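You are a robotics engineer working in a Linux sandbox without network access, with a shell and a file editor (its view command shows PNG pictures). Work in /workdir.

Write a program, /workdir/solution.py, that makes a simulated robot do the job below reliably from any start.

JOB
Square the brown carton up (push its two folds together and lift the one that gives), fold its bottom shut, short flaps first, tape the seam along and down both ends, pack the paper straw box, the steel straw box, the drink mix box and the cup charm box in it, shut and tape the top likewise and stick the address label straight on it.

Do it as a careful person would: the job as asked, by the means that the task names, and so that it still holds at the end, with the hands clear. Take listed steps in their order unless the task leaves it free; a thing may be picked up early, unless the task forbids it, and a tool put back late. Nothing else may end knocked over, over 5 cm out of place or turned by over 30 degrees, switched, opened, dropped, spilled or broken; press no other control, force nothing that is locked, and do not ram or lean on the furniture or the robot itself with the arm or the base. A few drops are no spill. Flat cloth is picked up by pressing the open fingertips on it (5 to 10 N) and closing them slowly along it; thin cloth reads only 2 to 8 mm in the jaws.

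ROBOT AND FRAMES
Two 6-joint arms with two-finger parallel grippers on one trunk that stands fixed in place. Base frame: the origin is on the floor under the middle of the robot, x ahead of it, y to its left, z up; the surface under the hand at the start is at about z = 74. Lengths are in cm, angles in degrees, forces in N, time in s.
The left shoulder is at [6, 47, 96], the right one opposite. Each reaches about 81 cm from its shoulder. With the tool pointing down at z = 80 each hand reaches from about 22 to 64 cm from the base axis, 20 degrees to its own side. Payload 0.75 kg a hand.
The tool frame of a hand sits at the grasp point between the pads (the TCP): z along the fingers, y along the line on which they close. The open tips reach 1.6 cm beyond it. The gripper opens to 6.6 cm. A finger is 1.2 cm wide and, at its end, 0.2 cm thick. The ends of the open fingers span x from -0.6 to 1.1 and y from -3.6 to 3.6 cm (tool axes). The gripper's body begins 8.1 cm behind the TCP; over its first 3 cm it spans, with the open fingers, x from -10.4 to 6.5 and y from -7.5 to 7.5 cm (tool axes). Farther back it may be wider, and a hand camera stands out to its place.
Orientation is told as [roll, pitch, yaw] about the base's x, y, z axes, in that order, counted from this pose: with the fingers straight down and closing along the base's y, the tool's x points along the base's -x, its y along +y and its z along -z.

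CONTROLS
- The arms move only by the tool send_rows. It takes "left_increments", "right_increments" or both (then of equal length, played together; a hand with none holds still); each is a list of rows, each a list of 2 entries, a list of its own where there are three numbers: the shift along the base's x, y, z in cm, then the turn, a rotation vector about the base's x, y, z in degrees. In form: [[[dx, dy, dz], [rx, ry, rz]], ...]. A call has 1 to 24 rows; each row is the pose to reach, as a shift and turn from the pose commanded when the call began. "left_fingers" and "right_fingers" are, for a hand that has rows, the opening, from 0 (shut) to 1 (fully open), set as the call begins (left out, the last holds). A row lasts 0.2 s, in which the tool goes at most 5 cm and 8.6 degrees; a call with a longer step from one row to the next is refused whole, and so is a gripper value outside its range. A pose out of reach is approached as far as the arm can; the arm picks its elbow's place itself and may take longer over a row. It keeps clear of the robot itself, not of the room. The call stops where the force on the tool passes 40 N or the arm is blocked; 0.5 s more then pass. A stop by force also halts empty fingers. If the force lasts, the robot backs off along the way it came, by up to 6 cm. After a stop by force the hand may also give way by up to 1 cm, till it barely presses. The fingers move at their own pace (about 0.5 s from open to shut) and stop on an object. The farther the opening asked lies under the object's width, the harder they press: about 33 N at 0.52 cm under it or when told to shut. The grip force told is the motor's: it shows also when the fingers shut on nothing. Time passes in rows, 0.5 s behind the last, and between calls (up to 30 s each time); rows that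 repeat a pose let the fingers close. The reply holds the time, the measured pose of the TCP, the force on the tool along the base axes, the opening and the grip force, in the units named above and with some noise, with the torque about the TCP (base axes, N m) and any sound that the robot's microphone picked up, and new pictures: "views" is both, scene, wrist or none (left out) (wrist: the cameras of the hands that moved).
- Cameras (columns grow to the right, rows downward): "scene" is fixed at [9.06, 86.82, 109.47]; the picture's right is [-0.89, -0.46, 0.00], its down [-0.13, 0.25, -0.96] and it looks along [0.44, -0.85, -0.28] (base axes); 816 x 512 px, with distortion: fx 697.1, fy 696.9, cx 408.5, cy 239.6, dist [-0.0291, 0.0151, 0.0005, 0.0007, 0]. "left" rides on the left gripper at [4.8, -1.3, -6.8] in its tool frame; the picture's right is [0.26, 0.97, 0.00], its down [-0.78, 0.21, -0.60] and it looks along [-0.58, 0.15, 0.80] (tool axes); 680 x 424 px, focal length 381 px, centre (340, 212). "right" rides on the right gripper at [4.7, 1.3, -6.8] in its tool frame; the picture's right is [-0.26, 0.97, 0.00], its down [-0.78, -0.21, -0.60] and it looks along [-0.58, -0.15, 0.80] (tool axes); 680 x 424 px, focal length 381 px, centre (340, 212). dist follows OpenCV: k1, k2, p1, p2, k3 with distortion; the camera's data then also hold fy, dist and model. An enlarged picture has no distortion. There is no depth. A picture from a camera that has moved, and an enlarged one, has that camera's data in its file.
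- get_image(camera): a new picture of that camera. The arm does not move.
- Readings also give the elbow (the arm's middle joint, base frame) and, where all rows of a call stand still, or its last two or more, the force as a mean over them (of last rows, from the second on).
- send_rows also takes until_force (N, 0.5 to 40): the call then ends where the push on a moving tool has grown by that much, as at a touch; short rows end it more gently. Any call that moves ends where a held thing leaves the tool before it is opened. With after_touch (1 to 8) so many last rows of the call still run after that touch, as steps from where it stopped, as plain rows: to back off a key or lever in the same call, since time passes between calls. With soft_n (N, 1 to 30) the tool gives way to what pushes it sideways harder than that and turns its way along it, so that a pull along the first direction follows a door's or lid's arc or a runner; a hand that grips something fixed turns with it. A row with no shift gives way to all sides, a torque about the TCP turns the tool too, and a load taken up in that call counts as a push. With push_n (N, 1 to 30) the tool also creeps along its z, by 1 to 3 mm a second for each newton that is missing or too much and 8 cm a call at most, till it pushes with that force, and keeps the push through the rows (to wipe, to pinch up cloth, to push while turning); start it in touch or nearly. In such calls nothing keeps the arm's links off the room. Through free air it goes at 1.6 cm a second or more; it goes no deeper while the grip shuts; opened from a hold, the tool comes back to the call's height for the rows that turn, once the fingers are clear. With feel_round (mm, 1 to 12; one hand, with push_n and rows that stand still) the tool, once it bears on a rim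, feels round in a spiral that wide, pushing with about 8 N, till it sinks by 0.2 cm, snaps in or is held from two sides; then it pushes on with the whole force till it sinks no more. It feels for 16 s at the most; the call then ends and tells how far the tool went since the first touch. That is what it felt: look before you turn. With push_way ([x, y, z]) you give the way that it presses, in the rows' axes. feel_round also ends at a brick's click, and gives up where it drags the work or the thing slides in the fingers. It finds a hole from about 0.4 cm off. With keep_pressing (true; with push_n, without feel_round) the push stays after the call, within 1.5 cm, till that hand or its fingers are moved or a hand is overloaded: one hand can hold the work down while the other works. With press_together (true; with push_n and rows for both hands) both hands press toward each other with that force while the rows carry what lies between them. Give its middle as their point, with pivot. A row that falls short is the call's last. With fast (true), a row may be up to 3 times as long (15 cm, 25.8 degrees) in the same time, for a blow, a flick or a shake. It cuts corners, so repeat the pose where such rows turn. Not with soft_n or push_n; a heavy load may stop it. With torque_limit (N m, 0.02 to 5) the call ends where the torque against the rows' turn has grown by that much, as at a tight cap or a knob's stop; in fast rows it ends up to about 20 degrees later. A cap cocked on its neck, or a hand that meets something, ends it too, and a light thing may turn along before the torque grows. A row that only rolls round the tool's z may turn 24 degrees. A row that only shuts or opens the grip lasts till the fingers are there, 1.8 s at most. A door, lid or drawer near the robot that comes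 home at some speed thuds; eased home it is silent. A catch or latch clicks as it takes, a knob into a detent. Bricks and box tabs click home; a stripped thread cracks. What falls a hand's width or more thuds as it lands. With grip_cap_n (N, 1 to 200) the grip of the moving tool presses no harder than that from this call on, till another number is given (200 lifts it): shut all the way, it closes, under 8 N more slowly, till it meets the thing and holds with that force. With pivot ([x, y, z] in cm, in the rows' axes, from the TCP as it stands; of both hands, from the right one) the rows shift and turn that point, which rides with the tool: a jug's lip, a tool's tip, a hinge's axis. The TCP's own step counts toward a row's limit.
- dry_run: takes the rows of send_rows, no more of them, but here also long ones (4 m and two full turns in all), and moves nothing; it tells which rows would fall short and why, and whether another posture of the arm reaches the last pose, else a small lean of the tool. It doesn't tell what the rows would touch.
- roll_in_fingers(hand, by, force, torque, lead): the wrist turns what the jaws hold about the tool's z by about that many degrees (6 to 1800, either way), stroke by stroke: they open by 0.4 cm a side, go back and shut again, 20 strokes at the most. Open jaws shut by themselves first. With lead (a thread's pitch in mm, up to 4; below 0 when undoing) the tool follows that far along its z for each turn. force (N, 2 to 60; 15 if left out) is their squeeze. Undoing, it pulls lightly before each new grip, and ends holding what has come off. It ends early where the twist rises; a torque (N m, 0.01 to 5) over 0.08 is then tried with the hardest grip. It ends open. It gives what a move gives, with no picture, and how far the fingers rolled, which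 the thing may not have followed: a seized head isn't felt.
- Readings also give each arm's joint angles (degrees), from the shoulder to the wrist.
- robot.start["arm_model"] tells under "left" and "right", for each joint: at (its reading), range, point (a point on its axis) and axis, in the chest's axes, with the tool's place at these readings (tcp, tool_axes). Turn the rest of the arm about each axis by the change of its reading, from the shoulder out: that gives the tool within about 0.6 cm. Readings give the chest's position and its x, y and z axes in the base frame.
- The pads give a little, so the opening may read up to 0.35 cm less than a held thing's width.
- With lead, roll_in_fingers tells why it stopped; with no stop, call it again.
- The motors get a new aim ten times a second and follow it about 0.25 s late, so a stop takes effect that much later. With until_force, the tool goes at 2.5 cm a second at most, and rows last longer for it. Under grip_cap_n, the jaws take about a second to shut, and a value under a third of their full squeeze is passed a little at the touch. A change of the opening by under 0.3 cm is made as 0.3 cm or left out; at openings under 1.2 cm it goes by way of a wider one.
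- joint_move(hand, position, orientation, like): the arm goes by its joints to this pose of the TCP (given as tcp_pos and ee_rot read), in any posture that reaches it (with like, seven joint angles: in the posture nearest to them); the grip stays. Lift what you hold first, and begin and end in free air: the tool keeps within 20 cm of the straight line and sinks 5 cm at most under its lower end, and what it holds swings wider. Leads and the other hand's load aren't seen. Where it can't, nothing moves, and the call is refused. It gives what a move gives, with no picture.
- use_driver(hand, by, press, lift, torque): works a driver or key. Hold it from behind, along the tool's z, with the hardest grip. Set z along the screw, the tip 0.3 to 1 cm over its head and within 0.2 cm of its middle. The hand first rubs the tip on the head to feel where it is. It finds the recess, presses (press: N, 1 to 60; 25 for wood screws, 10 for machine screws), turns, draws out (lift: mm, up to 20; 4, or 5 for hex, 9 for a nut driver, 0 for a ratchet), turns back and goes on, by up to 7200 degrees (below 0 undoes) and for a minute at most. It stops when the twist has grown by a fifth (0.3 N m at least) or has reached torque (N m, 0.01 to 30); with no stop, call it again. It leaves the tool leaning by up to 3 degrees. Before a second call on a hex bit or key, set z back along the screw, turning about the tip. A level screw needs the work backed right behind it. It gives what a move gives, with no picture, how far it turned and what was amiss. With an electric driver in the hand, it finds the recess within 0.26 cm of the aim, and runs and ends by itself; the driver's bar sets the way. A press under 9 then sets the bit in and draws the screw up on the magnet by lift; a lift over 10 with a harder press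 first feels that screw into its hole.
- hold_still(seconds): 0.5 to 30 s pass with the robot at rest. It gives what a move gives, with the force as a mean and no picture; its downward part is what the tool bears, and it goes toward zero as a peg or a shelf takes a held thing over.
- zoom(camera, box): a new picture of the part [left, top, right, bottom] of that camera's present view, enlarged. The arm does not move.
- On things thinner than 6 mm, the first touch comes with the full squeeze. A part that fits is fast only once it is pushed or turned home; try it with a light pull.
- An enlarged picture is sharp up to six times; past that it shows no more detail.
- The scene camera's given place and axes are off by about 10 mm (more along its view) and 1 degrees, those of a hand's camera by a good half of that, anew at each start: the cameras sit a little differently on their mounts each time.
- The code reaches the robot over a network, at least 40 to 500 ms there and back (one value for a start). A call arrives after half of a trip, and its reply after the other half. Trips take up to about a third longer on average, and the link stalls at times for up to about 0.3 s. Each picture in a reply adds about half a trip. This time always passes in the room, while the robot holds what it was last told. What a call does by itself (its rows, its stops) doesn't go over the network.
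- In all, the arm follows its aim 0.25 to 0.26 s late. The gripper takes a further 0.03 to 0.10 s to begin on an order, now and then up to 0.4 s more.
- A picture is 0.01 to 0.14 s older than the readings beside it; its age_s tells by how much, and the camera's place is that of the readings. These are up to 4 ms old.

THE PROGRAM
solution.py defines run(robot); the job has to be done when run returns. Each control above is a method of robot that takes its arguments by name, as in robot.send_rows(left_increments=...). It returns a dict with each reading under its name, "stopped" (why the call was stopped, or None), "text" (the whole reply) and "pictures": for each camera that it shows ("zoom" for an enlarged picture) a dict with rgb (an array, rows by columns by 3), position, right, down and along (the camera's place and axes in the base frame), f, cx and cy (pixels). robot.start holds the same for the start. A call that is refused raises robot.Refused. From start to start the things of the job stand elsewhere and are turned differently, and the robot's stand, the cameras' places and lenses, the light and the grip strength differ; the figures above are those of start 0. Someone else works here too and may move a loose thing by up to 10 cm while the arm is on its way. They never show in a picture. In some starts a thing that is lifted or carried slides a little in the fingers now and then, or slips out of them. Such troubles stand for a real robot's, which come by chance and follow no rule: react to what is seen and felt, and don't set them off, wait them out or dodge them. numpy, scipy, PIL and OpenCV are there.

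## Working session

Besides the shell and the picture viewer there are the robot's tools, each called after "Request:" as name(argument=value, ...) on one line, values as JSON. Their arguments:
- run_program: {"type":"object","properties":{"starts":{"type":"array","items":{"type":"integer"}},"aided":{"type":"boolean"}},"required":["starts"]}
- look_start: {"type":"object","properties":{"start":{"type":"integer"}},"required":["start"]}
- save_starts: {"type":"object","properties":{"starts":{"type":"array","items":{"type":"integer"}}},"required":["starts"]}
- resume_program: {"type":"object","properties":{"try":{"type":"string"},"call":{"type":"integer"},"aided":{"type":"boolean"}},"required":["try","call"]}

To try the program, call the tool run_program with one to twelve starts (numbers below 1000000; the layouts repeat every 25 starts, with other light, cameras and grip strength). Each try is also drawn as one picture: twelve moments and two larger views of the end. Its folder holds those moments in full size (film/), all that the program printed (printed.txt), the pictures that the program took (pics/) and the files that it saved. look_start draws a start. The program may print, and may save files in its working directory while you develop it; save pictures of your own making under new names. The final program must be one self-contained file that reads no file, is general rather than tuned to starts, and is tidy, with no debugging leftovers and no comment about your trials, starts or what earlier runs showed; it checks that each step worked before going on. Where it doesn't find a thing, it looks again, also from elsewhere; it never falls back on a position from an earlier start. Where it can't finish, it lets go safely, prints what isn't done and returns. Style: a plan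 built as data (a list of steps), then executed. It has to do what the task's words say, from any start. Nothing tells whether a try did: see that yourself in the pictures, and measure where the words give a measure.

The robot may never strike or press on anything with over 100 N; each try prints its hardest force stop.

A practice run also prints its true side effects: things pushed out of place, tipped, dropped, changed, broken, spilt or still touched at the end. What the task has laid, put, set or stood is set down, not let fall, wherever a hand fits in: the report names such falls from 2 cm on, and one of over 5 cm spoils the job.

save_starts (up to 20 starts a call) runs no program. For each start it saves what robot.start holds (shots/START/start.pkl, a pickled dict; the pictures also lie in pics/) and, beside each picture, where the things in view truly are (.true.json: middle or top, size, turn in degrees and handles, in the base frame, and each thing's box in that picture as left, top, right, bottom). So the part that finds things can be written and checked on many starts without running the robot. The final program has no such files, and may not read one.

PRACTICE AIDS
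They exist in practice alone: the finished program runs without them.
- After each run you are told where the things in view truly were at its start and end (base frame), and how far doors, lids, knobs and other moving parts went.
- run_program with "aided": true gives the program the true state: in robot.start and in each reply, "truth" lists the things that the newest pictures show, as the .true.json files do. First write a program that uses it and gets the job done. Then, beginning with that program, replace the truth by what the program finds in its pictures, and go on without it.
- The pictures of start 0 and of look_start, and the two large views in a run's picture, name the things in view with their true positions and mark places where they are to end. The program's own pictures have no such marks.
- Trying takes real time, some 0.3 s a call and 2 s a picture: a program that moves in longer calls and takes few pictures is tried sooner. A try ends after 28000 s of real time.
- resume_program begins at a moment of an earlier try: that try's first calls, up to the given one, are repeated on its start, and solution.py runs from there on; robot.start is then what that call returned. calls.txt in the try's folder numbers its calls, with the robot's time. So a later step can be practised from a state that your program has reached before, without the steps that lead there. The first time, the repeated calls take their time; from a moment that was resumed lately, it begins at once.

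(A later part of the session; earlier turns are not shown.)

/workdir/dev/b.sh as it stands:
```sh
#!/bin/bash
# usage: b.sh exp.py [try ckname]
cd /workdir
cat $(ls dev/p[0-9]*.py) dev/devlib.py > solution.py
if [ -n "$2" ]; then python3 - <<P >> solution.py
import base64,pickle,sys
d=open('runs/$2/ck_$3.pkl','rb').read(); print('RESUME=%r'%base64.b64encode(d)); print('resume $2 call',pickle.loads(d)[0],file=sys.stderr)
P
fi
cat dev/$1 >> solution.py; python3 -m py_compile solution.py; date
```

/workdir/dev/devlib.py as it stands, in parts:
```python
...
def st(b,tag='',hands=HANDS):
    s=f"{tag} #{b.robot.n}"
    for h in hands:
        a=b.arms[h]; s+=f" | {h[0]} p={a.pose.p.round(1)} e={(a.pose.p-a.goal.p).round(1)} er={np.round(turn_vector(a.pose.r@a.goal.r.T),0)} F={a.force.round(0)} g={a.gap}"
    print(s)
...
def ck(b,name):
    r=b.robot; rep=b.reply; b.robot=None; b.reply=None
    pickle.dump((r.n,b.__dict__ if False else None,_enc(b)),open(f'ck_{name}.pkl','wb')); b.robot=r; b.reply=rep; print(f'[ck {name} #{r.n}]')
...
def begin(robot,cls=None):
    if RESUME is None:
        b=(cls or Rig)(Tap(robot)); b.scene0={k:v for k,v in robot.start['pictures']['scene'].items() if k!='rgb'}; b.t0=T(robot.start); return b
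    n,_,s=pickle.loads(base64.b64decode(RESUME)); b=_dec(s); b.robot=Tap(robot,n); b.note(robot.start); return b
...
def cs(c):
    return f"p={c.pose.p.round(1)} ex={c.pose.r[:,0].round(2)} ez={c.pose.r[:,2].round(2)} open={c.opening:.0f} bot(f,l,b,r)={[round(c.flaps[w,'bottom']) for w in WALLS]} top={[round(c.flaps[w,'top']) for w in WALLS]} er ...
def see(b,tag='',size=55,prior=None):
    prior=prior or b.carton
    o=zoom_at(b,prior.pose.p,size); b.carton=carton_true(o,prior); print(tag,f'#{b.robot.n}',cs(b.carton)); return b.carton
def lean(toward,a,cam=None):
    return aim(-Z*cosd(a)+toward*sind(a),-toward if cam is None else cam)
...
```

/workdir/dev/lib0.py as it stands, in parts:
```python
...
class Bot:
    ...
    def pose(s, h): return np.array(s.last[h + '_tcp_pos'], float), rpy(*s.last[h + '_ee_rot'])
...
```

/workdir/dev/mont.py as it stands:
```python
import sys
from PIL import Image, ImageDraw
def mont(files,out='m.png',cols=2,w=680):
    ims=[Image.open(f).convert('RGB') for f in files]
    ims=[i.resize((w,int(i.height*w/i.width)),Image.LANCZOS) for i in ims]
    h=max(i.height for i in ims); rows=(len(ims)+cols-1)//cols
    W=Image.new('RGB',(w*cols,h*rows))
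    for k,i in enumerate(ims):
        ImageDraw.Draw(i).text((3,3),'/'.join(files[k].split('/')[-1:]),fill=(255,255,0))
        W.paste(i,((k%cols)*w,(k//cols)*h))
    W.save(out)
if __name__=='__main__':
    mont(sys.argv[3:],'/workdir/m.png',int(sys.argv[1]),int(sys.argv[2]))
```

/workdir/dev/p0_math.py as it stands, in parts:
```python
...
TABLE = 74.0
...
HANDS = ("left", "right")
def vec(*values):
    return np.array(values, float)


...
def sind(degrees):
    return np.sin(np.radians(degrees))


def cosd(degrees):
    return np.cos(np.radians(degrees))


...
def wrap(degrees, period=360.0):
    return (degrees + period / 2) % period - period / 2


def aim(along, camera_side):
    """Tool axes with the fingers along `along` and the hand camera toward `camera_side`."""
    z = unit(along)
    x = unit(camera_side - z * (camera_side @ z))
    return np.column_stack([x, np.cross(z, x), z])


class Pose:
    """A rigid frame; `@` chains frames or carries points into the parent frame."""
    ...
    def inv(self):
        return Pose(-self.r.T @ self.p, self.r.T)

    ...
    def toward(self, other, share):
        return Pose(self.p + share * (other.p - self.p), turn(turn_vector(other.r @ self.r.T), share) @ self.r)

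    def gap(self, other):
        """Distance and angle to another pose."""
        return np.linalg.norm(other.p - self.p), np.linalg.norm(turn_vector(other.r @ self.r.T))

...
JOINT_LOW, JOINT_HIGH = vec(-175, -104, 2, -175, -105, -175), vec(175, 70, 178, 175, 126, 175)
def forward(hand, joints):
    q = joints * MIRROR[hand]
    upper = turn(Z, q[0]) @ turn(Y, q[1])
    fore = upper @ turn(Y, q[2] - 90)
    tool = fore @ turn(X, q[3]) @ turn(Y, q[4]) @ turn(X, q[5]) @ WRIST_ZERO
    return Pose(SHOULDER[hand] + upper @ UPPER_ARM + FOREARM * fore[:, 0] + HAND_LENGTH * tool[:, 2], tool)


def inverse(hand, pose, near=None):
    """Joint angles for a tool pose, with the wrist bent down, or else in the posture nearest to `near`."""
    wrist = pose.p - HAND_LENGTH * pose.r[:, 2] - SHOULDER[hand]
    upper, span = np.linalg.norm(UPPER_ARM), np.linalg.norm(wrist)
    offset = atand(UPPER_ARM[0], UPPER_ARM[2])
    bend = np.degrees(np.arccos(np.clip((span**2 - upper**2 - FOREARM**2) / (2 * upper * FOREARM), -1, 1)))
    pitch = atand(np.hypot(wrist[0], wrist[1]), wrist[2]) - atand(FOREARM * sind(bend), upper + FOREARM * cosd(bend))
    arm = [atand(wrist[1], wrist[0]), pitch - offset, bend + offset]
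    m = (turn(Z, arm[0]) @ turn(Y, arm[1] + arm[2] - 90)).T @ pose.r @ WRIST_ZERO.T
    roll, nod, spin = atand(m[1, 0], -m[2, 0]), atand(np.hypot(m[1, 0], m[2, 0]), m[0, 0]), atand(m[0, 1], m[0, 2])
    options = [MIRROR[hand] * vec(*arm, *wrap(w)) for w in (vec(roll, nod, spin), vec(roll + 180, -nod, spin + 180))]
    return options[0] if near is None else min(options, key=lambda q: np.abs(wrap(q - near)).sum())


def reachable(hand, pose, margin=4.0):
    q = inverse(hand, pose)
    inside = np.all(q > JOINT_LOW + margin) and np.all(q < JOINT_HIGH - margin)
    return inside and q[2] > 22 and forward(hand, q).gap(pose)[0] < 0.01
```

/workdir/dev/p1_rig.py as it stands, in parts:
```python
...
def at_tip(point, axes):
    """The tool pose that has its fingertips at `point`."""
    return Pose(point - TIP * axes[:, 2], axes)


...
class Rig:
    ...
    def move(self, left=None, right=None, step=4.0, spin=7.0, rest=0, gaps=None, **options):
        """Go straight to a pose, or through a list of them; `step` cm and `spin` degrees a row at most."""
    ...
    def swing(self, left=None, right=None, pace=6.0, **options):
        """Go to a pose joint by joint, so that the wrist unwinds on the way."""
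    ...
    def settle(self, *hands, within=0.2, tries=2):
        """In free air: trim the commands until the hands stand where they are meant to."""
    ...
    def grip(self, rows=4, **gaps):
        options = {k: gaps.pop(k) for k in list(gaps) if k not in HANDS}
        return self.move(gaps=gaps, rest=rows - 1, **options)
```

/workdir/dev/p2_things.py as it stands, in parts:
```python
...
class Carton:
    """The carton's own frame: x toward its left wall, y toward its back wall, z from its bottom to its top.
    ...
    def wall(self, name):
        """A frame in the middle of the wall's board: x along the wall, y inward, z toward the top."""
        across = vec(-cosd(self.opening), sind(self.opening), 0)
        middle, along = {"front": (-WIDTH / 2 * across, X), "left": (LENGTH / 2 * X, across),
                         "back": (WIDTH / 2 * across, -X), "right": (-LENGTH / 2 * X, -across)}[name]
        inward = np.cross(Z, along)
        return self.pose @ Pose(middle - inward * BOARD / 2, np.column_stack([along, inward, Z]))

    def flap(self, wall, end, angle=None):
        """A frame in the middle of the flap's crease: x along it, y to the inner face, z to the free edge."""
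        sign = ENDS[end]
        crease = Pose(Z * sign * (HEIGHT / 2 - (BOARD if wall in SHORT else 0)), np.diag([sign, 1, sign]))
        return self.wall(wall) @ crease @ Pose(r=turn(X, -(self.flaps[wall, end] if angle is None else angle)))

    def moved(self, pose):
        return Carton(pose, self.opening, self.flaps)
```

```bash
cd /workdir; cat dev/devlib.py; echo ------; cat dev/e6.py; echo ------; cat dev/e9.py; cat dev/zm.sh
```

```text
import pickle, base64, sys
np.set_printoptions(precision=2, suppress=True, linewidth=200)
def rpy(r, p, y): return Rotation.from_euler('xyz', [r, p, y], degrees=True).as_matrix() @ TOOL_DOWN
def T(o): return {t['name'].replace('brown carton ',''):t for t in o.get('truth',[])}
def cst(o):
    t=T(o); s=' '.join(f"{''.join(w[0] for w in k.split())}={v['now']:.0f}" for k,v in sorted(t.items()) if 'now' in v)
    c=t.get('brown carton'); return s+(f" C={c['centre']} yaw={c['yaw']} tilt={c['tilt']}" if c else '')
def gst(o):
    t=T(o); return ' '.join(f"{k}: {v['centre']} yaw={v['yaw']} tilt={v['tilt']} {v.get('handles','')}" for k,v in t.items() if 'tape' in k or 'address' in k)
def dproj(pic,P):
    d=np.array(P,float)-pic['position']; z=d@pic['along']
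    return np.array([pic['cx']+pic['f']*(d@pic['right'])/z, pic['cy']+pic['f']*(d@pic['down'])/z])
def zoom_at(b,P,size,cam='scene'):
    p=b.scene0 if cam=='scene' else b.reply['pictures'][cam]; u,v=dproj(p,P); H,W=(512,816) if cam=='scene' else (424,680)
    r=min(size/2*p['f']/((np.array(P)-p['position'])@p['along']),W/2-1); rh=r*H/W
    u=np.clip(u,r,W-r); v=np.clip(v,rh,H-rh)
    return b.robot.zoom(camera=cam,box=[int(u-r),int(v-rh),int(u+r),int(v+rh)])
def st(b,tag='',hands=HANDS):
    s=f"{tag} #{b.robot.n}"
    for h in hands:
        a=b.arms[h]; s+=f" | {h[0]} p={a.pose.p.round(1)} e={(a.pose.p-a.goal.p).round(1)} er={np.round(turn_vector(a.pose.r@a.goal.r.T),0)} F={a.force.round(0)} g={a.gap}"
    print(s)
class Tap:
    def __init__(s,robot,n=0): s.r=robot; s.n=n; s.start=robot.start; s.Refused=robot.Refused
    def __getattr__(s,name):
        f=getattr(s.r,name)
        def call(**kw):
            s.n+=1; o=f(**kw)
            for l in o['text'].split('\n'):
                if name in('send_rows','hold_still') and not l.startswith(('time','left_','right_','chest','stops so')) and 'joints allow' not in l: print(f'   >> #{s.n}',l[:260])
            return o
        return call
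def ck(b,name):
    r=b.robot; rep=b.reply; b.robot=None; b.reply=None
    pickle.dump((r.n,b.__dict__ if False else None,_enc(b)),open(f'ck_{name}.pkl','wb')); b.robot=r; b.reply=rep; print(f'[ck {name} #{r.n}]')
def _enc(b):
    import io
    class P(pickle.Pickler):
        def persistent_id(s,o):
            if isinstance(o,type) and globals().get(o.__name__) is o and o.__module__==__name__: return o.__name__
    f=io.BytesIO(); P(f).dump(b); return f.getvalue()
def _dec(s):
    import io
    class U(pickle.Unpickler):
        def persistent_load(s,n): return globals()[n]
    return U(io.BytesIO(s)).load()
RESUME=None
def begin(robot,cls=None):
    if RESUME is None:
        b=(cls or Rig)(Tap(robot)); b.scene0={k:v for k,v in robot.start['pictures']['scene'].items() if k!='rgb'}; b.t0=T(robot.start); return b
    n,_,s=pickle.loads(base64.b64decode(RESUME)); b=_dec(s); b.robot=Tap(robot,n); b.note(robot.start); return b
def gun_true(o,near,ty=None):
    t=T(o).get('red tape gun')
    if t is None: return None
    c=np.array(t['centre']); h=np.array(t['handles'][0])
    def f(w):
        R=turn(w)@near.r; tl=np.degrees(np.arccos(np.clip(R[2,2],-1,1)))
        return np.r_[(c+R@vec(-9.35,-1.83,0.05)-h)/.05,(tl-t['tilt'])/.4,wrap(atand(R[1,0],R[0,0])-t['yaw'])*np.hypot(R[0,0],R[1,0])/.5*(abs(R[2,0])<.9),w/100,(0 if ty is None else (R[:,2]@ty)/.03)]
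    return Pose(c,turn(optimize.least_squares(f,np.zeros(3)+.01).x)@near.r)
ROLLER_=vec(14.1,-5,0.2)
def gun_at(P,travel,lam):
    t=unit(travel); gx=-Z*cosd(lam)-t*sind(lam); gy=-t*cosd(lam)+Z*sind(lam); R=np.column_stack([gx,gy,np.cross(gx,gy)])
    return Pose(P-R@ROLLER_,R)
def rehold(b,tag=''):
    g=b.right.pose@b.hold.inv(); o=zoom_at(b,g.p,45); e=gun_true(o,g,b.right.pose.r[:,1])
    if e is None: print(tag,'gun unseen'); return
    b.hold=h=e.inv()@b.right.pose
    print(tag,'tcp in gun',h.p,'beta',round(atand(h.r[0,2],-h.r[2,2]),1),'tooly',h.r[:,1],'roller',e@ROLLER_,'gx',e.r[:,0],'F',b.right.force,'g',b.right.gap,cst(o)[-40:])
def carton_true(o,prior):
    t=T(o); fl=dict(prior.flaps); th=prior.opening
    for w in WALLS:
        for e in ENDS:
            if f'{w} {e} flap' in t: fl[w,e]=t[f'{w} {e} flap']['now']
    for w in ('left','right','back'):
        if f'{w} wall' in t: th=t[f'{w} wall']['now'] if w!='back' else 180-t[f'{w} wall']['now']
    def mk(x): return Carton(Pose(prior.pose.p+x[:3],turn(x[3:6])@prior.pose.r),th,fl)
    def f(x):
        c=mk(x); r=[x*1e-3]
        if 'brown carton' in t: r.append(c.wall('front').p-t['brown carton']['centre'])
        for w in WALLS:
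            if f'{w} wall' in t: r.append(c.wall(w).p-t[f'{w} wall']['centre'])
            for e in ENDS:
                d=t.get(f'{w} {e} flap')
                if d: F=c.flap(w,e); r+=[F.p-d['pivot'],F@vec(0,0,3.5)-d['centre']]
        return np.concatenate(r)
    s=optimize.least_squares(f,np.zeros(6)); c=mk(s.x); c.err=np.abs(s.fun).max(); return c
def cs(c):
    return f"p={c.pose.p.round(1)} ex={c.pose.r[:,0].round(2)} ez={c.pose.r[:,2].round(2)} open={c.opening:.0f} bot(f,l,b,r)={[round(c.flaps[w,'bottom']) for w in WALLS]} top={[round(c.flaps[w,'top']) for w in WALLS]} err={getattr(c,'err',0):.1f}"
def see(b,tag='',size=55,prior=None):
    prior=prior or b.carton
    o=zoom_at(b,prior.pose.p,size); b.carton=carton_true(o,prior); print(tag,f'#{b.robot.n}',cs(b.carton)); return b.carton
def lean(toward,a,cam=None):
    return aim(-Z*cosd(a)+toward*sind(a),-toward if cam is None else cam)
def carry(b,goal,roll,gam=34,lift=5,sq=1.0,dz=0):
    c=b.carton; P=c.pose; ex=P.r[:,0]*np.sign(P.r[1,0]); hold={}
    for h,s in (('left',1),('right',-1)):
        off=turn(ex,-roll/2)@Z; n=s*ex
        axes=aim(-n*cosd(gam)-off*sind(gam),off)
        hold[h]=lambda d,n=n,axes=axes: P.inv()@at_tip(P.p+n*(10.86+d)+dz*Z,axes)
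    at=lambda Q,d,up=0:{h:Q@hold[h](d)+up*Z for h in HANDS}
    for h in HANDS: print(h,inverse(h,at(P,0)[h]).round(),inverse(h,at(goal,0)[h]).round())
    b.swing(**at(P,5,12),gaps=dict(left=6,right=6)); b.move(**at(P,2.5),rest=1); b.settle(*HANDS)
    b.move(**at(P,-sq),step=1,rest=2); st(b,'held'); see(b,'held')
    top=max(P.p[2],goal.p[2])+lift
    way=[P+(top-P.p[2])*Z]; end=goal+(top-goal.p[2])*Z
    way+=[way[0].toward(end,k/12) for k in range(1,13)]
    b.move(**{h:[at(Q,-sq)[h] for Q in way] for h in HANDS},step=2,spin=8); st(b,'rolled'); see(b,'rolled',prior=c.moved(end))
    b.move(**at(goal-.3*Z,-sq),step=1,rest=1); st(b,'down'); see(b,'down')
    b.move(**at(goal,3),step=1.5); b.move(**at(goal,6,14)); return see(b,'free')
------
def lean(toward,a,cam=None):
    return aim(-Z*cosd(a)+toward*sind(a),-toward if cam is None else cam)
def run(robot):
    b=begin(robot)
    c=b.t0['brown carton']; F=level([*c['centre'][:2],TABLE],c['yaw']+90); v,u,_=F.r.T
    b.carton=carton_true(robot.start,Carton(Pose(F@vec(0,-7,.7),np.column_stack([u,Z,v])),2)); print(cs(b.carton))
    def L(y,z,a): return at_tip(vec(0,y,z),lean(-Y,a))
    def R(y,z,a=22): return at_tip(vec(0,y,z),lean(Y,a))
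    def arc(a,r=11.5): return R(-10.5-r*cosd(a),12.5*sind(a)-.3)
    b.swing(left=F@L(13,10,8),right=F@R(-26.5,12),gaps=dict(left=5.3,right=5.3))
    b.move(left=F@L(13,2,8),right=F@R(-26.5,2),rest=1); st(b,'pre'); b.settle(*HANDS); st(b,'settled')
    b.move(left=F@L(13,-.5,8),right=F@R(-26.5,-.3),step=1.5); st(b,'down')
    b.move(left=F@L(8,-.5,8),right=[F@arc(0)],step=1); st(b,'squeeze')
    b.move(right=[F@arc(a) for a in (10,20,35,45)],step=1.5); st(b,'lift'); see(b,'45')
    G=level([43,-3,TABLE],0)
    b.move(left=G@L(9,.5,42),right=G@arc(50),step=1.5,spin=4); st(b,'shift'); see(b,'shift')
    b.move(right=[G@arc(a) for a in (60,70)],step=1.5,rest=1); st(b,'70'); see(b,'70')
    b.move(left=G@L(13,4,42),right=G@arc(25,16),step=1.5); b.move(left=G@L(13,18,20)); c=see(b,'rest')
    ck(b,'rest')
    W=c.wall('front'); G=level([*W.p[:2],TABLE],W.yaw-90)
    pin=lambda x,z: G@at_tip(vec(x,1,z),lean(unit(vec(1,-.7,0)),45))
    b.move(left=[pin(-14,14),pin(-13,2.5)],gaps=dict(left=3),rest=1); b.settle('left')
    b.move(left=[pin(-9.8,2),pin(-9.8,-.6)],step=1.5,rest=1); st(b,'pin'); see(b,'pin')
    ck(b,'pin')
    def arc2(a): return G@R(-10.5-12*cosd(a)-.9*sind(a),12*sind(a)-.9*cosd(a),35)
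    b.move(right=G@R(-26,6,35))
    for top in (90,110,125,140):
        b.move(right=[arc2(a) for a in range(max(30,top-60),top+1,5)],step=1.5,rest=2); st(b,top); see(b,f'at {top}')
        b.move(right=[arc2(a) for a in range(top,top-61,-10)],step=2,rest=2); see(b,'back')
        ck(b,f'o{top}')
------
def run(robot):
    b=begin(robot); c=b.carton
    Fb=c.flap('back','bottom'); ex=c.pose.r[:,0]; out=Fb.r[:,2]
    goal=Pose([40,-7,TABLE+11.8],np.column_stack([Y,X,-Z]))
    along=-out*cosd(45)-ex*sind(45)
    for cam in (out,-out):
        g=Pose(Fb.p+out*6+ex*1,aim(along,cam)); hold=c.pose.inv()@g
        print([inverse('left',c.pose.toward(goal,k/4)@hold).round() for k in range(5)])
    g=Pose(Fb.p+out*6+ex*1,aim(along,out)); hold=c.pose.inv()@g
    b.swing(left=g-along*7+8*Z,right=at_tip(vec(38,-28,100),lean(Y,30)),gaps=dict(left=4.5)); b.move(left=g-along*6,rest=1); b.settle('left'); st(b,'pre')
    b.move(left=g,step=2,rest=1,views='wrist'); b.grip(left=0); st(b,'pinch'); see(b,'pinch')
    P=c.pose; top=goal.p[2]+3
    way=[P+(top-P.p[2])*Z]; end=goal+(top-goal.p[2])*Z
    way+=[way[0].toward(end,k/12) for k in range(1,13)]
    b.move(left=[Q@hold for Q in way],step=2,spin=8); st(b,'rolled'); see(b,'rolled',prior=c.moved(end))
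    b.move(left=(goal-.5*Z)@hold,step=1,rest=1); st(b,'down'); see(b,'down')
    b.grip(left=4); b.move(left=b.left.goal@Pose([0,0,-6])); c=see(b,'free')
    ck(b,'stand')
    def push(h,w,a,r=5):
        F=c.flap(w,'bottom',a); inward=c.wall(w).r[:,1]
        return at_tip(F@vec(0,-.9,r),lean(inward,40))
    b.swing(left=push('left','left',0)+vec(0,4,6),right=push('right','right',0)+vec(0,-4,6),gaps=dict(left=3,right=3))
    b.move(left=push('left','left',-15),right=push('right','right',-15))
    for lo,top in ((0,90),(30,115),(50,140)):
        b.move(right=[push('right','right',a) for a in range(lo,top+1,5)],step=1.5,rest=2); st(b,top,['right']); see(b,f'at {top}',45)
        b.move(right=[push('right','right',a) for a in range(top,top-71,-10)],step=2,rest=2); see(b,'back',45)
#!/bin/bash
# usage: zm.sh run cols width pattern [tail n]
cd /workdir/runs/$1*/pics; python3 /workdir/dev/mont.py $2 $3 $(ls *.png | grep -v ^000 | grep -E "$4" | tail -${5:-100} | head -${6:-100})
```

```bash
cd /workdir; cat > dev/k1.py <<'E'
exec(open('dev/p0_math.py').read()); exec(open('dev/p1_rig.py').read()); exec(open('dev/p2_things.py').read())
np.set_printoptions(precision=1, suppress=True, linewidth=200)
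def chk(hand,poses):
    q=inverse(hand,poses[0]); Q=[]
    for p in poses:
        q=inverse(hand,p,q); Q.append(q)
        if forward(hand,q).gap(p)[0]>.01: return None
    Q=np.array(Q); Q=np.degrees(np.unwrap(np.radians(Q),axis=0))
    return Q
import itertools
c=Carton(Pose([45.9,1.9,81.4],np.column_stack([Y,Z,X])),86)
res=[]
for hand,s in (('left',1),('right',-1)):
  for yaw in (0,15,30,45,60,75,90):
    for camsg in (1,-1):
      for gx,gy in ((40,-7),(40,0),(36,-7)):
        Fb=c.flap('back','bottom'); ex=c.pose.r[:,0]; out=Fb.r[:,2]
        along=-out*cosd(yaw)-s*ex*sind(yaw); cam=np.cross(along,Fb.r[:,1])*camsg
        g=Pose(Fb.p+out*5.5+s*ex*(1 if yaw<60 else 8),aim(along,cam)); hold=c.pose.inv()@g
        goal=Pose([gx,gy,TABLE+11.8],np.column_stack([Y,X,-Z]))
        a=c.pose+7*Z; e=goal+2*Z
        Q=chk(hand,[g-along*5]+[c.pose@hold]+[a.toward(e,k/12)@hold for k in range(13)]+[goal@hold])
        if Q is None: continue
        m=min((Q-JOINT_LOW).min(),(JOINT_HIGH-Q).min())
        print(hand,yaw,camsg,gx,gy,'margin %.0f minq5 %.0f step %.0f'%(m,np.abs(Q[:,4]).min(),np.abs(np.diff(Q[2:],axis=0)).max()),Q[0].round(),Q[-1].round(),(g.p-25*along).round()) if m>0 else None
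E
python3 dev/k1.py
```

```text
left 30 1 40 0 margin 26 minq5 23 step 29 [  76.   36.  123. -132.   76.   75.] [ 42.  44.  47.  23.  70. -53.] [14. 15. 89.]
left 30 1 36 -7 margin 14 minq5 26 step 24 [  76.   36.  123. -132.   76.   75.] [ 49.  53.  30.  20.  75. -42.] [14. 15. 89.]
left 45 1 40 0 margin 14 minq5 5 step 11 [  66.   34.  131. -158.   76.   85.] [  38.   37.   64. -137.  -55.  110.] [18. 20. 89.]
left 45 -1 40 0 margin 14 minq5 5 step 11 [  66.   34.  131. -158.   76.  -95.] [  38.   37.   64. -137.  -55.  -70.] [18. 20. 89.]
left 60 -1 40 -7 margin 9 minq5 26 step 22 [ 43.  32. 143. 163.  85. -89.] [35. 36. 75. 68. 50. 87.] [23. 31. 89.]
left 60 -1 40 0 margin 9 minq5 30 step 20 [ 43.  32. 143. 163.  85. -89.] [28. 29. 87. 71. 54. 78.] [23. 31. 89.]
left 60 -1 36 -7 margin 9 minq5 25 step 22 [ 43.  32. 143. 163.  85. -89.] [38. 30. 85. 72. 46. 82.] [23. 31. 89.]
left 75 -1 40 -7 margin 32 minq5 47 step 13 [ 30.  33. 137. 135.  82. -82.] [33. 38. 81. 92. 54. 64.] [29. 34. 89.]
left 75 -1 40 0 margin 34 minq5 51 step 13 [ 30.  33. 137. 135.  82. -82.] [26. 32. 92. 92. 60. 59.] [29. 34. 89.]
left 75 -1 36 -7 margin 34 minq5 46 step 12 [ 30.  33. 137. 135.  82. -82.] [36. 33. 91. 98. 52. 58.] [29. 34. 89.]
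left 90 -1 40 -7 margin 27 minq5 63 step 10 [ 23.  36. 125. 112.  83. -72.] [ 33.  43.  83. 111.  64.  49.] [36. 34. 89.]
left 90 -1 40 0 margin 32 minq5 70 step 10 [ 23.  36. 125. 112.  83. -72.] [ 25.  38.  94. 107.  71.  45.] [36. 34. 89.]
left 90 -1 36 -7 margin 32 minq5 63 step 10 [ 23.  36. 125. 112.  83. -72.] [ 36.  38.  93. 115.  64.  43.] [36. 34. 89.]
right 0 -1 40 -7 margin 14 minq5 63 step 22 [ 84.  51.  86. -94.  86.  47.] [ 43.  50.  29.   0. 100. -47.] [11.  0. 89.]
right 0 -1 36 -7 margin 18 minq5 64 step 10 [ 84.  51.  86. -94.  86.  47.] [ 46.  39.  50.   0.  91. -44.] [11.  0. 89.]
right 15 -1 40 -7 margin 24 minq5 42 step 16 [  82.   43.  104. -109.   78.   59.] [ 39.  37.  54.  12.  79. -52.] [11. -6. 89.]
right 15 -1 36 -7 margin 24 minq5 44 step 15 [  82.   43.  104. -109.   78.   59.] [ 42.  30.  67.  12.  73. -50.] [11. -6. 89.]
right 30 -1 40 -7 margin 28 minq5 21 step 31 [  77.   38.  117. -130.   73.   71.] [ 35.  31.  69.  27.  64. -64.] [ 14. -12.  89.]
right 30 -1 40 0 margin 28 minq5 24 step 27 [  77.   38.  117. -130.   73.   71.] [ 41.  42.  50.  24.  69. -54.] [ 14. -12.  89.]
right 30 -1 36 -7 margin 28 minq5 22 step 28 [  77.   38.  117. -130.   73.   71.] [ 38.  24.  80.  27.  59. -63.] [ 14. -12.  89.]
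right 45 1 40 -7 margin 6 minq5 5 step 52 [  68.   36.  125. -156.   73.  -98.] [  31.   28.   80. -133.  -56.  -82.] [ 18. -17.  89.]
right 45 1 40 0 margin 17 minq5 5 step 22 [  68.   36.  125. -156.   73.  -98.] [  37.   36.   66. -137.  -55.  -71.] [ 18. -17.  89.]
right 45 1 36 -7 margin 17 minq5 3 step 35 [  68.   36.  125. -156.   73.  -98.] [  33.   22.   90. -131.  -51.  -83.] [ 18. -17.  89.]
right 45 -1 40 -7 margin 6 minq5 5 step 52 [  68.   36.  125. -156.   73.   82.] [  31.   28.   80. -133.  -56.   98.] [ 18. -17.  89.]
right 45 -1 40 0 margin 17 minq5 5 step 22 [  68.   36.  125. -156.   73.   82.] [  37.   36.   66. -137.  -55.  109.] [ 18. -17.  89.]
right 45 -1 36 -7 margin 17 minq5 3 step 35 [  68.   36.  125. -156.   73.   82.] [  33.   22.   90. -131.  -51.   97.] [ 18. -17.  89.]
right 60 1 40 -7 margin 6 minq5 33 step 20 [ 48.  32. 139. 168.  82. -88.] [19. 24. 96. 70. 60. 70.] [ 23. -28.  89.]
right 60 1 40 0 margin 6 minq5 29 step 21 [ 48.  32. 139. 168.  82. -88.] [27. 28. 88. 71. 55. 77.] [ 23. -28.  89.]
right 60 1 36 -7 margin 6 minq5 32 step 20 [ 48.  32. 139. 168.  82. -88.] [ 21.  18. 106.  73.  58.  67.] [ 23. -28.  89.]
right 75 1 40 -7 margin 31 minq5 54 step 13 [ 35.  33. 133. 139.  80. -81.] [ 17.  28. 100.  88.  68.  55.] [ 29. -31.  89.]
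right 75 1 40 0 margin 31 minq5 50 step 13 [ 35.  33. 133. 139.  80. -81.] [25. 32. 93. 91. 61. 58.] [ 29. -31.  89.]
right 75 1 36 -7 margin 31 minq5 53 step 12 [ 35.  33. 133. 139.  80. -81.] [ 18.  22. 110.  91.  67.  50.] [ 29. -31.  89.]
right 90 1 40 -7 margin 32 minq5 71 step 10 [ 28.  37. 122. 116.  80. -71.] [ 16.  34. 101. 101.  79.  43.] [ 36. -32.  89.]
right 90 1 40 0 margin 32 minq5 69 step 10 [ 28.  37. 122. 116.  80. -71.] [ 24.  37.  95. 107.  72.  45.] [ 36. -32.  89.]
right 90 1 36 -7 margin 32 minq5 71 step 9 [ 28.  37. 122. 116.  80. -71.] [ 17.  29. 111. 103.  79.  38.] [ 36. -32.  89.]
```

```bash
cd /workdir; python3 - <<'E'
import re
s=open('dev/p0_math.py').read()
old=s[s.index('def inverse('):s.index('    wrist = pose.p')]
new='''def inverse(hand, pose, near=None):
    """Joint angles for a tool pose, in the wrist posture nearest to `near` or else the least wound up."""
'''
s=s.replace(old,new)
s=s.replace('''    return options[0] if near is None else min(options, key=lambda q: np.abs(wrap(q - near)).sum())
''','''    if near is None:
        return min(options, key=lambda q: abs(q[3]) + 0.5 * abs(q[5]) - 0.3 * q[4] + 999 * (joint_margin(q) < 3))
    return min(options, key=lambda q: np.abs(wrap(q - near)).sum())


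def joint_margin(joints):
    return min((joints - JOINT_LOW).min(), (JOINT_HIGH - joints).min())
''')
s=s.replace('''    inside = np.all(q > JOINT_LOW + margin) and np.all(q < JOINT_HIGH - margin)
    return inside and q[2] > 22''','''    return joint_margin(q) > margin and q[2] > 22''')
open('dev/p0_math.py','w').write(s)
E
cat > dev/k2.py <<'E'
exec(open('dev/p0_math.py').read()); exec(open('dev/p1_rig.py').read()); exec(open('dev/p2_things.py').read())
np.set_printoptions(precision=1, suppress=True, linewidth=200)
c=Carton(Pose([45.9,1.9,81.4],np.column_stack([Y,Z,X])),86)
Fb=c.flap('back','bottom'); ex=c.pose.r[:,0]; out=Fb.r[:,2]
goal=Pose([40,-7,TABLE+11.8],np.column_stack([Y,X,-Z]))
along=-out*cosd(45)-ex*sind(45)
cor=np.array([[a,b,d] for a in(-10.9,10.9) for b in (-7.4,7.4) for d in (-11.8,11.8)])
for cam in (out,-out):
    g=Pose(Fb.p+out*6+ex*1,aim(along,cam)); hold=c.pose.inv()@g
    a=inverse('left',g+6*Z); b=inverse('left',goal@hold+3*Z); print(inverse('left',g),a,b)
    for k in range(11):
        P=forward('left',a+(b-a)*k/10)@hold.inv(); print(k,P.p,(P@cor)[:,2].min().round(1),(P@cor)[:,0].max().round(1))
E
python3 dev/k2.py
```

```text
[ 63.8  36.9 121.2  20.2 -69.4  82.6] [ 63.8  26.1 123.   21.7 -60.9  79.1] [ 43.7  51.5  31.4  33.8  66.6 128.6]
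0 [45.9  1.9 87.4] 80.0 57.7
1 [47.4 -0.9 84.5] 75.0 60.4
2 [48.2 -3.6 82.3] 70.9 62.1
3 [48.5 -5.9 80.8] 67.9 62.8
4 [48.2 -8.  80.1] 66.2 62.5
5 [47.5 -9.5 80.2] 65.6 61.4
6 [ 46.4 -10.6  81. ] 66.2 59.5
7 [ 45.  -10.9  82.3] 67.8 57.0
8 [ 43.5 -10.5  84.2] 70.3 54.1
9 [41.8 -9.2 86.4] 73.4 50.8
10 [40.  -7.  88.8] 77.0 47.4
[ 63.8  36.9 121.2  20.2 -69.4 -97.4] [  63.8   26.1  123.    21.7  -60.9 -100.9] [ 43.7  51.5  31.4  33.8  66.6 -51.4]
0 [45.9  1.9 87.4] 80.0 57.7
1 [47.4 -0.9 84.5] 75.0 60.4
2 [48.2 -3.6 82.3] 70.9 62.1
3 [48.5 -5.9 80.8] 67.9 62.8
4 [48.2 -8.  80.1] 66.2 62.5
5 [47.5 -9.5 80.2] 65.6 61.4
6 [ 46.4 -10.6  81. ] 66.2 59.5
7 [ 45.  -10.9  82.3] 67.8 57.0
8 [ 43.5 -10.5  84.2] 70.3 54.1
9 [41.8 -9.2 86.4] 73.4 50.8
10 [40.  -7.  88.8] 77.0 47.4
```

```bash
cd /workdir; cat >> dev/devlib.py <<'E'
def sweep(hand,hold,P0,P1,near=None,n=16):
    a=inverse(hand,P0@hold,near); e=inverse(hand,P1@hold); out=[]; c=hold.inv().p
    for k in range(1,n+1):
        q=a+(e-a)*k/n; want=P0.p+(P1.p-P0.p)*k/n
        q[:3]=optimize.least_squares(lambda x: forward(hand,np.r_[x,q[3:]])@c-want,q[:3]).x
        out.append(forward(hand,q))
    return out
E
cat > dev/e9.py <<'E'
def run(robot):
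    b=begin(robot); c=b.carton
    Fb=c.flap('back','bottom'); ex=c.pose.r[:,0]; out=Fb.r[:,2]
    goal=Pose([39,-6,TABLE+11.8],np.column_stack([Y,X,-Z]))
    along=-out*cosd(45)-ex*sind(45)
    g=Pose(Fb.p+out*6+ex*1,aim(along,-out)); hold=c.pose.inv()@g
    b.swing(left=g-along*7+8*Z,right=at_tip(vec(38,-28,100),lean(Y,30)),gaps=dict(left=4.5)); b.move(left=g-along*6,rest=1); b.settle('left'); st(b,'pre'); print(b.left.read_joints)
    b.move(left=g,step=2,rest=1,views='wrist'); b.grip(left=0); st(b,'pinch'); see(b,'pinch')
    a=c.pose+8*Z; end=goal+2.5*Z
    way=sweep('left',hold,a,end,b.left.joints)
    for w in way[::3]: print(inverse('left',w).round(),cs(c.moved(w@hold.inv()))[:70])
    b.move(left=[a@hold]+way,step=2,spin=8); st(b,'rolled'); print(b.left.read_joints); see(b,'rolled',prior=c.moved(end))
    b.move(left=(goal-.5*Z)@hold,step=1,rest=1); st(b,'down'); see(b,'down')
    b.grip(left=4); b.move(left=b.left.goal@Pose([0,0,-6])); c=see(b,'free')
    ck(b,'stand')
    def push(h,w,a,r=5):
        F=c.flap(w,'bottom',a); inward=c.wall(w).r[:,1]
        return at_tip(F@vec(0,-.9,r),lean(inward,40))
    b.swing(left=push('left','left',0)+vec(0,4,6),right=push('right','right',0)+vec(0,-4,6),gaps=dict(left=3,right=3))
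    b.move(left=push('left','left',-15),right=push('right','right',-15))
    for lo,top in ((0,90),(30,115),(50,140)):
        b.move(right=[push('right','right',a) for a in range(lo,top+1,5)],step=1.5,rest=2); st(b,top,['right']); see(b,f'at {top}',45)
        b.move(right=[push('right','right',a) for a in range(top,top-71,-10)],step=2,rest=2); see(b,'back',45)
E
dev/b.sh e9.py 024_start0 square
```

```text
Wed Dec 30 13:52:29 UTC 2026resume 024_start0 call 43
```

Request:
resume_program(try="024_start0", call=43, aided=true)

```text
start 0: the program ran to its end; ended at 130 s after 27 calls; force stops 0; side effects: parcel left bottom is still touched; picture: runs/028_start0/film.png
truly, at the start (base frame, cm): brown carton middle [49.2, 4.8, 74.2], turned -95.0 degrees; paper straw box middle [52.5, 44.5, 76.0], turned -4.0 degrees; brown carton inside top [45.0, 5.1, 81.3], turned -95.0 degrees; steel straw box middle [52.0, 37.3, 75.6], turned -4.0 degrees; drink mix box middle [56.7, 29.6, 76.2], turned -4.0 degrees; cup charm box middle [46.3, 30.3, 75.9], turned -4.0 degrees; address label middle [59.3, -26.8, 81.5], turned -80.0 degrees; brown carton back bottom flap middle [39.7, -8.4, 75.1], turned to 0.0 degrees (shut 90.0, open 0.0); brown carton right bottom flap middle [39.8, -12.0, 74.4], turned to -0.0 degrees (shut 90.0, open 0.0); brown carton front bottom flap middle [40.8, 5.5, 74.2], turned to 0.0 degrees (shut 90.0, open 0.0); brown carton left bottom flap middle [41.5, 9.0, 74.8], turned to 0.0 degrees (shut 90.0, open 0.0); white goods tray middle [52.0, 37.2, 74.6], turned -94.0 degrees; brown carton back wall middle [48.0, -9.1, 75.1], turned to 178.0 degrees (shut 90.0, open 0.0); brown carton left wall middle [49.5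, 8.3, 74.8], turned to 2.0 degrees (shut 90.0, open 0.0); brown carton back top flap middle [56.4, -9.9, 75.1], turned to 0.0 degrees (shut 90.0, open 0.0); brown carton front top flap middle [57.5, 4.1, 74.2], turned to 0.0 degrees (shut 90.0, open 0.0)
truly, at the end (base frame, cm): brown carton middle [37.1, -3.9, 85.9], turned -57.0 degrees; paper straw box middle [52.5, 44.5, 76.0], turned -4.0 degrees; steel straw box middle [52.0, 37.3, 75.6], turned -4.0 degrees; drink mix box middle [56.7, 29.6, 76.2], turned -4.0 degrees; cup charm box middle [46.3, 30.3, 75.9], turned -4.0 degrees; address label middle [59.3, -26.8, 81.5], turned -80.0 degrees; brown carton left bottom flap middle [38.5, 5.8, 93.9], turned to 1.5 degrees (shut 90.0, open 0.0); brown carton front bottom flap middle [37.1, -3.9, 94.3], turned to -0.4 degrees (shut 90.0, open 0.0); brown carton right bottom flap middle [50.0, -12.0, 93.9], turned to 1.4 degrees (shut 90.0, open 0.0); brown carton left wall middle [38.5, 5.9, 85.9], turned to 63.1 degrees (shut 90.0, open 0.0); brown carton right wall middle [50.0, -12.1, 85.9], turned to 63.0 degrees (shut 90.0, open 0.0); brown carton back bottom flap middle [51.3, -2.2, 94.3], turned to 0.8 degrees (shut 90.0, open 0.0); brown carton left top flap middle [38.5, 5.9, 77.9], turned to 0.0 degrees (shut 90.0, open 0.0); brown carton back wall middle [51.3, -2.2, 85.9], turned to 117.0 degrees (shut 90.0, open 0.0); brown carton right top flap middle [50.0, -12.1, 77.9], turned to -1.3 degrees (shut 90.0, open 0.0); brown carton front top flap middle [37.1, -4.0, 77.5], turned to -1.0 degrees (shut 90.0, open 0.0)
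truly, parts that move: brown carton back bottom flap turns from 90 (shut) to 0 (open) degrees: 0 at the start, -1.2 to 1.4 on the way, 0.8 at the end; brown carton right bottom flap turns from 90 (shut) to 0 (open) degrees: -0 at the start, -0 to 2.7 on the way, 1.4 at the end; brown carton front bottom flap turns from 90 (shut) to 0 (open) degrees: 0 at the start, -0.4 to 0 on the way, -0.4 at the end; brown carton left bottom flap turns from 90 (shut) to 0 (open) degrees: 0 at the start, 0 to 3 on the way, 1.5 at the end; brown carton back wall turns from 90 (shut) to 0 (open) degrees: 178 at the start, 93.8 to 178 on the way, 117 at the end; brown carton left wall turns from 90 (shut) to 0 (open) degrees: 2 at the start, 2 to 86.2 on the way, 63.1 at the end; brown carton back top flap turns from 90 (shut) to 0 (open) degrees: 0 at the start, -1.1 to 0 on the way, -1.1 at the end; brown carton front top flap turns from 90 (shut) to 0 (open) degrees: 0 at the start, -1 to 0 on the way, -1 at the end
1, 1, 0] top=[0, 0, -1, -1] err=0.1
[  65.   20.  120.   29.  -51. -103.] p=[45.5  1.4 89.3] ex=[-0.04  1.   -0.02] ez=[ 0.99  0.04 -0.11] open=
[ 61.  14. 115.  30. -28. -93.] p=[44.2 -0.1 89.1] ex=[-0.03  1.   -0.07] ez=[ 0.91 -0.   -0.41] open=
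[ 55.  14. 105.  31.  -6. -84.] p=[42.9 -1.6 88.9] ex=[-0.05  0.99 -0.1 ] ez=[ 0.75 -0.03 -0.67] open=
[ 50.  19.  90.  33.  17. -74.] p=[41.6 -3.  88.7] ex=[-0.07  0.99 -0.09] ez=[ 0.51 -0.04 -0.86] open=
[ 46.  30.  71.  34.  39. -65.] p=[40.3 -4.5 88.5] ex=[-0.06  1.   -0.05] ez=[ 0.24 -0.03 -0.97] open=
[ 44.  45.  44.  36.  61. -55.] p=[39.  -6.  88.3] ex=[-0.  1. -0.] ez=[ 0.  0. -1.] open=86 bot(f,l,b
rolled #50 | l p=[46.2 -5.4 99.3] e=[0.1 0.1 0.2] er=[ 0. -0. -0.] F=[-15.  13.  -4.] g=0.23 | r p=[ 37.8 -28.8 101.7] e=[-0.2  0.   0.3] er=[ 0. -1.  0.] F=[ 5.  1. -1.] g=5.29
[ 43.7  45.2  43.7  35.1  61.5 -55.4]
rolled #51 p=[39.4 -5.9 88.2] ex=[ 0.01  1.   -0.  ] ez=[ 0.04 -0.   -1.  ] open=86 bot(f,l,b,r)=[0, 1, -1, 0] top=[0, 0, -1, -1] err=0.1
down #52 | l p=[46.4 -5.5 96.7] e=[ 0.2 -0.1  0.6] er=[-1. -0.  0.] F=[ 5. -5.  6.] g=0.23 | r p=[ 37.8 -28.8 101.7] e=[-0.2  0.   0.3] er=[ 0. -1.  0.] F=[ 4.  2. -1.] g=5.29
down #53 p=[39.3 -6.1 85.9] ex=[ 0.  1. -0.] ez=[-0. -0. -1.] open=85 bot(f,l,b,r)=[0, 1, 1, 0] top=[0, 0, -1, -1] err=0.1
free #56 p=[39.3 -6.1 85.9] ex=[0. 1. 0.] ez=[-0.  0. -1.] open=85 bot(f,l,b,r)=[0, 1, 1, 0] top=[0, 0, -1, -1] err=0.1
[ck stand #56]
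90 #59 | r p=[ 39.7 -12.9  92.6] e=[ 0.1 -0.1  0.1] er=[ 0. -0. -0.] F=[ 1. -1.  4.] g=3.0
at 90 #60 p=[43.8 -3.  85.9] ex=[-0.45  0.89  0.  ] ez=[ 0.  0. -1.] open=58 bot(f,l,b,r)=[0, 3, 1, 3] top=[0, 0, -1, -1] err=0.1
back #62 p=[43.9 -3.6 85.9] ex=[-0.45  0.89  0.  ] ez=[-0.  0. -1.] open=64 bot(f,l,b,r)=[0, 1, 1, 2] top=[0, 0, -1, -1] err=0.1
115 #63 | r p=[ 40.  -12.8  91.1] e=[0.4 0.1 0.8] er=[ 1. -1. -0.] F=[ 0. -0.  9.] g=3.0
at 115 #64 p=[44.  -3.  85.9] ex=[-0.51  0.86 -0.  ] ez=[ 0.  0. -1.] open=59 bot(f,l,b,r)=[0, 2, 1, 2] top=[-1, 0, -1, -1] err=0.1
back #66 p=[43.7 -3.3 85.9] ex=[-0.49  0.87  0.  ] ez=[-0.  0. -1.] open=63 bot(f,l,b,r)=[0, 2, 1, 2] top=[-1, 0, -1, -1] err=0.1
140 #67 | r p=[ 39.5 -13.8  88.4] e=[-0.   0.1  0.1] er=[ 0. -0.  0.] F=[1. 1. 4.] g=3.0
at 140 #68 p=[43.8 -3.1 85.9] ex=[-0.52  0.85 -0.  ] ez=[ 0.  0. -1.] open=62 bot(f,l,b,r)=[0, 2, 1, 2] top=[-1, 0, -1, -1] err=0.1
back #70 p=[44.2 -3.1 85.9] ex=[-0.55  0.84 -0.  ] ez=[ 0. -0. -1.] open=63 bot(f,l,b,r)=[0, 2, 1, 1] top=[-1, 0, -1, -1] err=0.1
```

```bash
cd /workdir; dev/zm.sh 028 3 600 zoom 100 6; head -8 runs/028_start0/printed.txt
```

```text
pre #46 | l p=[30.6  5.9 88.5] e=[ 0. -0.  0.] er=[ 0. -0.  0.] F=[-2.  5.  6.] g=4.5 | r p=[ 37.8 -28.7 101.7] e=[-0.2  0.1  0.3] er=[ 0. -1.  1.] F=[7. 4. 0.] g=5.29
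[ 70.5  33.9 131.1  29.3 -76.8 -97.7]
pinch #48 | l p=[35.2  1.8 88.6] e=[ 0.2 -0.1  0. ] er=[ 1. -1. -0.] F=[-4.  5.  5.] g=0.24 | r p=[ 37.8 -28.8 101.7] e=[-0.2  0.   0.3] er=[ 0. -1.  1.] F=[ 6.  2. -1.] g=5.29
pinch #49 p=[45.9  1.9 81.5] ex=[-0.05  1.    0.02] ez=[1.   0.05 0.  ] open=86 bot(f,l,b,r)=[0, 1, 1, 0] top=[0, 0, -1, -1] err=0.1
[  65.   20.  120.   29.  -51. -103.] p=[45.5  1.4 89.3] ex=[-0.04  1.   -0.02] ez=[ 0.99  0.04 -0.11] open=
[ 61.  14. 115.  30. -28. -93.] p=[44.2 -0.1 89.1] ex=[-0.03  1.   -0.07] ez=[ 0.91 -0.   -0.41] open=
[ 55.  14. 105.  31.  -6. -84.] p=[42.9 -1.6 88.9] ex=[-0.05  0.99 -0.1 ] ez=[ 0.75 -0.03 -0.67] open=
[ 50.  19.  90.  33.  17. -74.] p=[41.6 -3.  88.7] ex=[-0.07  0.99 -0.09] ez=[ 0.51 -0.04 -0.86] open=
```

View /workdir/m.png

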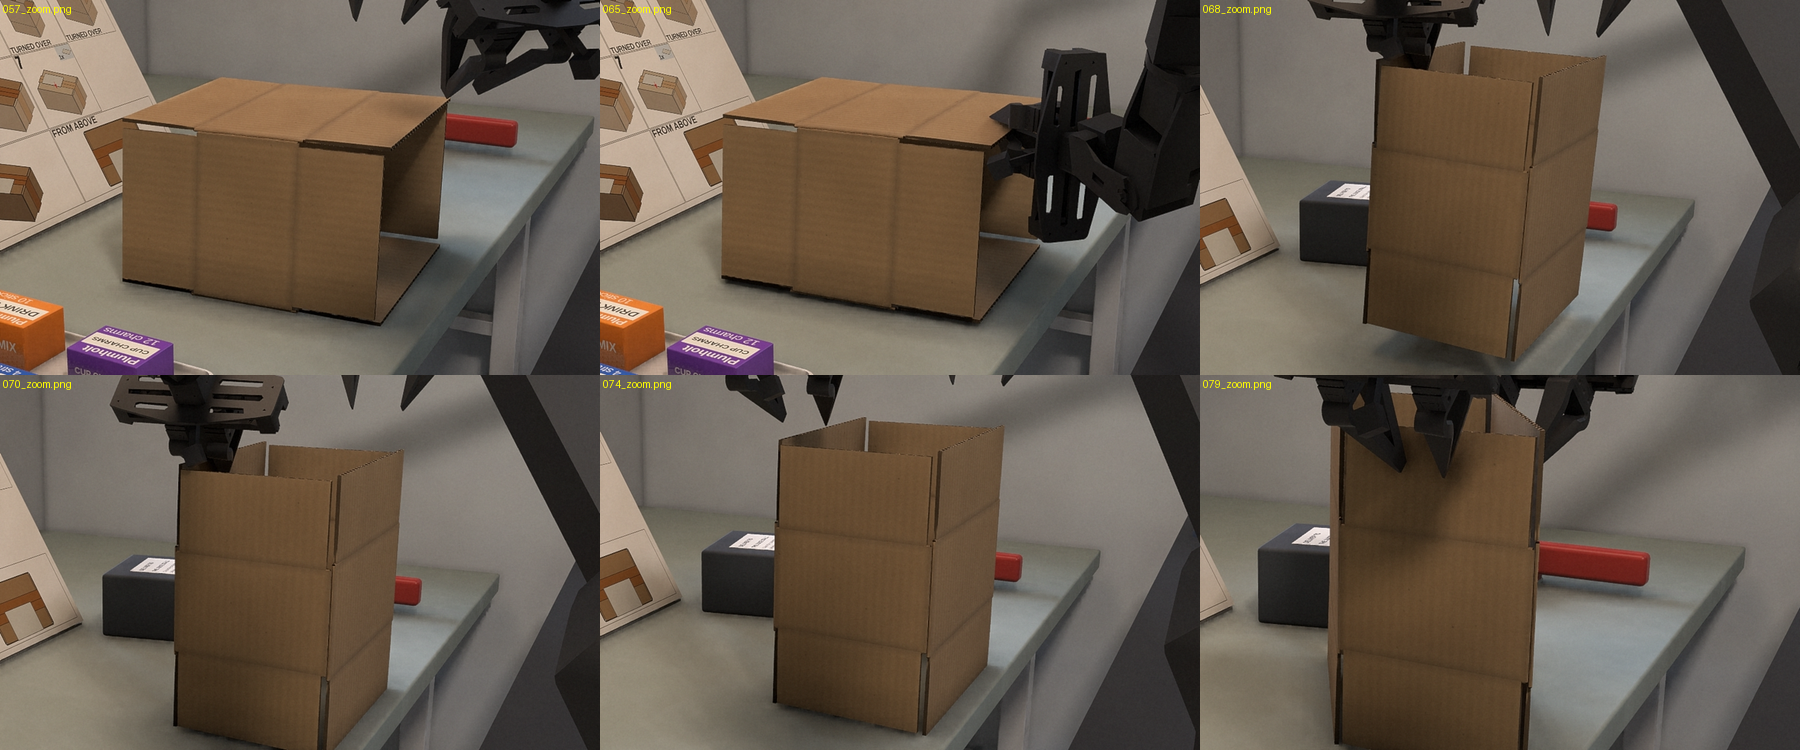

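```bash
cd /workdir; cat > dev/e10.py <<'E'
def run(robot):
    b=begin(robot); c=b.carton
    def push(w,a,r=4.5):
        F=c.flap(w,'bottom',a); inward=c.wall(w).r[:,1]
        return at_tip(F@vec(0,-.7+.4*sind(a),r-max(a-90,0)/50),lean(inward,np.interp(a,[0,60,130],[40,35,12]),inward))
    both=lambda aa:{h:[push(h,a) for a in aa] for h in HANDS}
    b.move(left=b.left.goal+6*Z)
    b.swing(left=push('left',-30)+vec(0,2,6),right=push('right',-30)+vec(0,-2,6),gaps=dict(left=2,right=2))
    b.move(**both([-20]),rest=1); b.settle(*HANDS); st(b,'pre'); see(b,'pre')
    for lo,top in ((0,60),(10,90),(30,115),(50,140)):
        b.move(**both(range(lo,top+1,5)),step=1.5,rest=2); st(b,top); see(b,f'at {top}',45)
        b.move(**both(range(top,top-71,-10)),step=2,rest=2); see(b,'back',45)
        ck(b,f's{top}')
E
dev/b.sh e10.py 028_start0 stand
```

```text
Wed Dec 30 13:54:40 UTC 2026resume 028_start0 call 56
```

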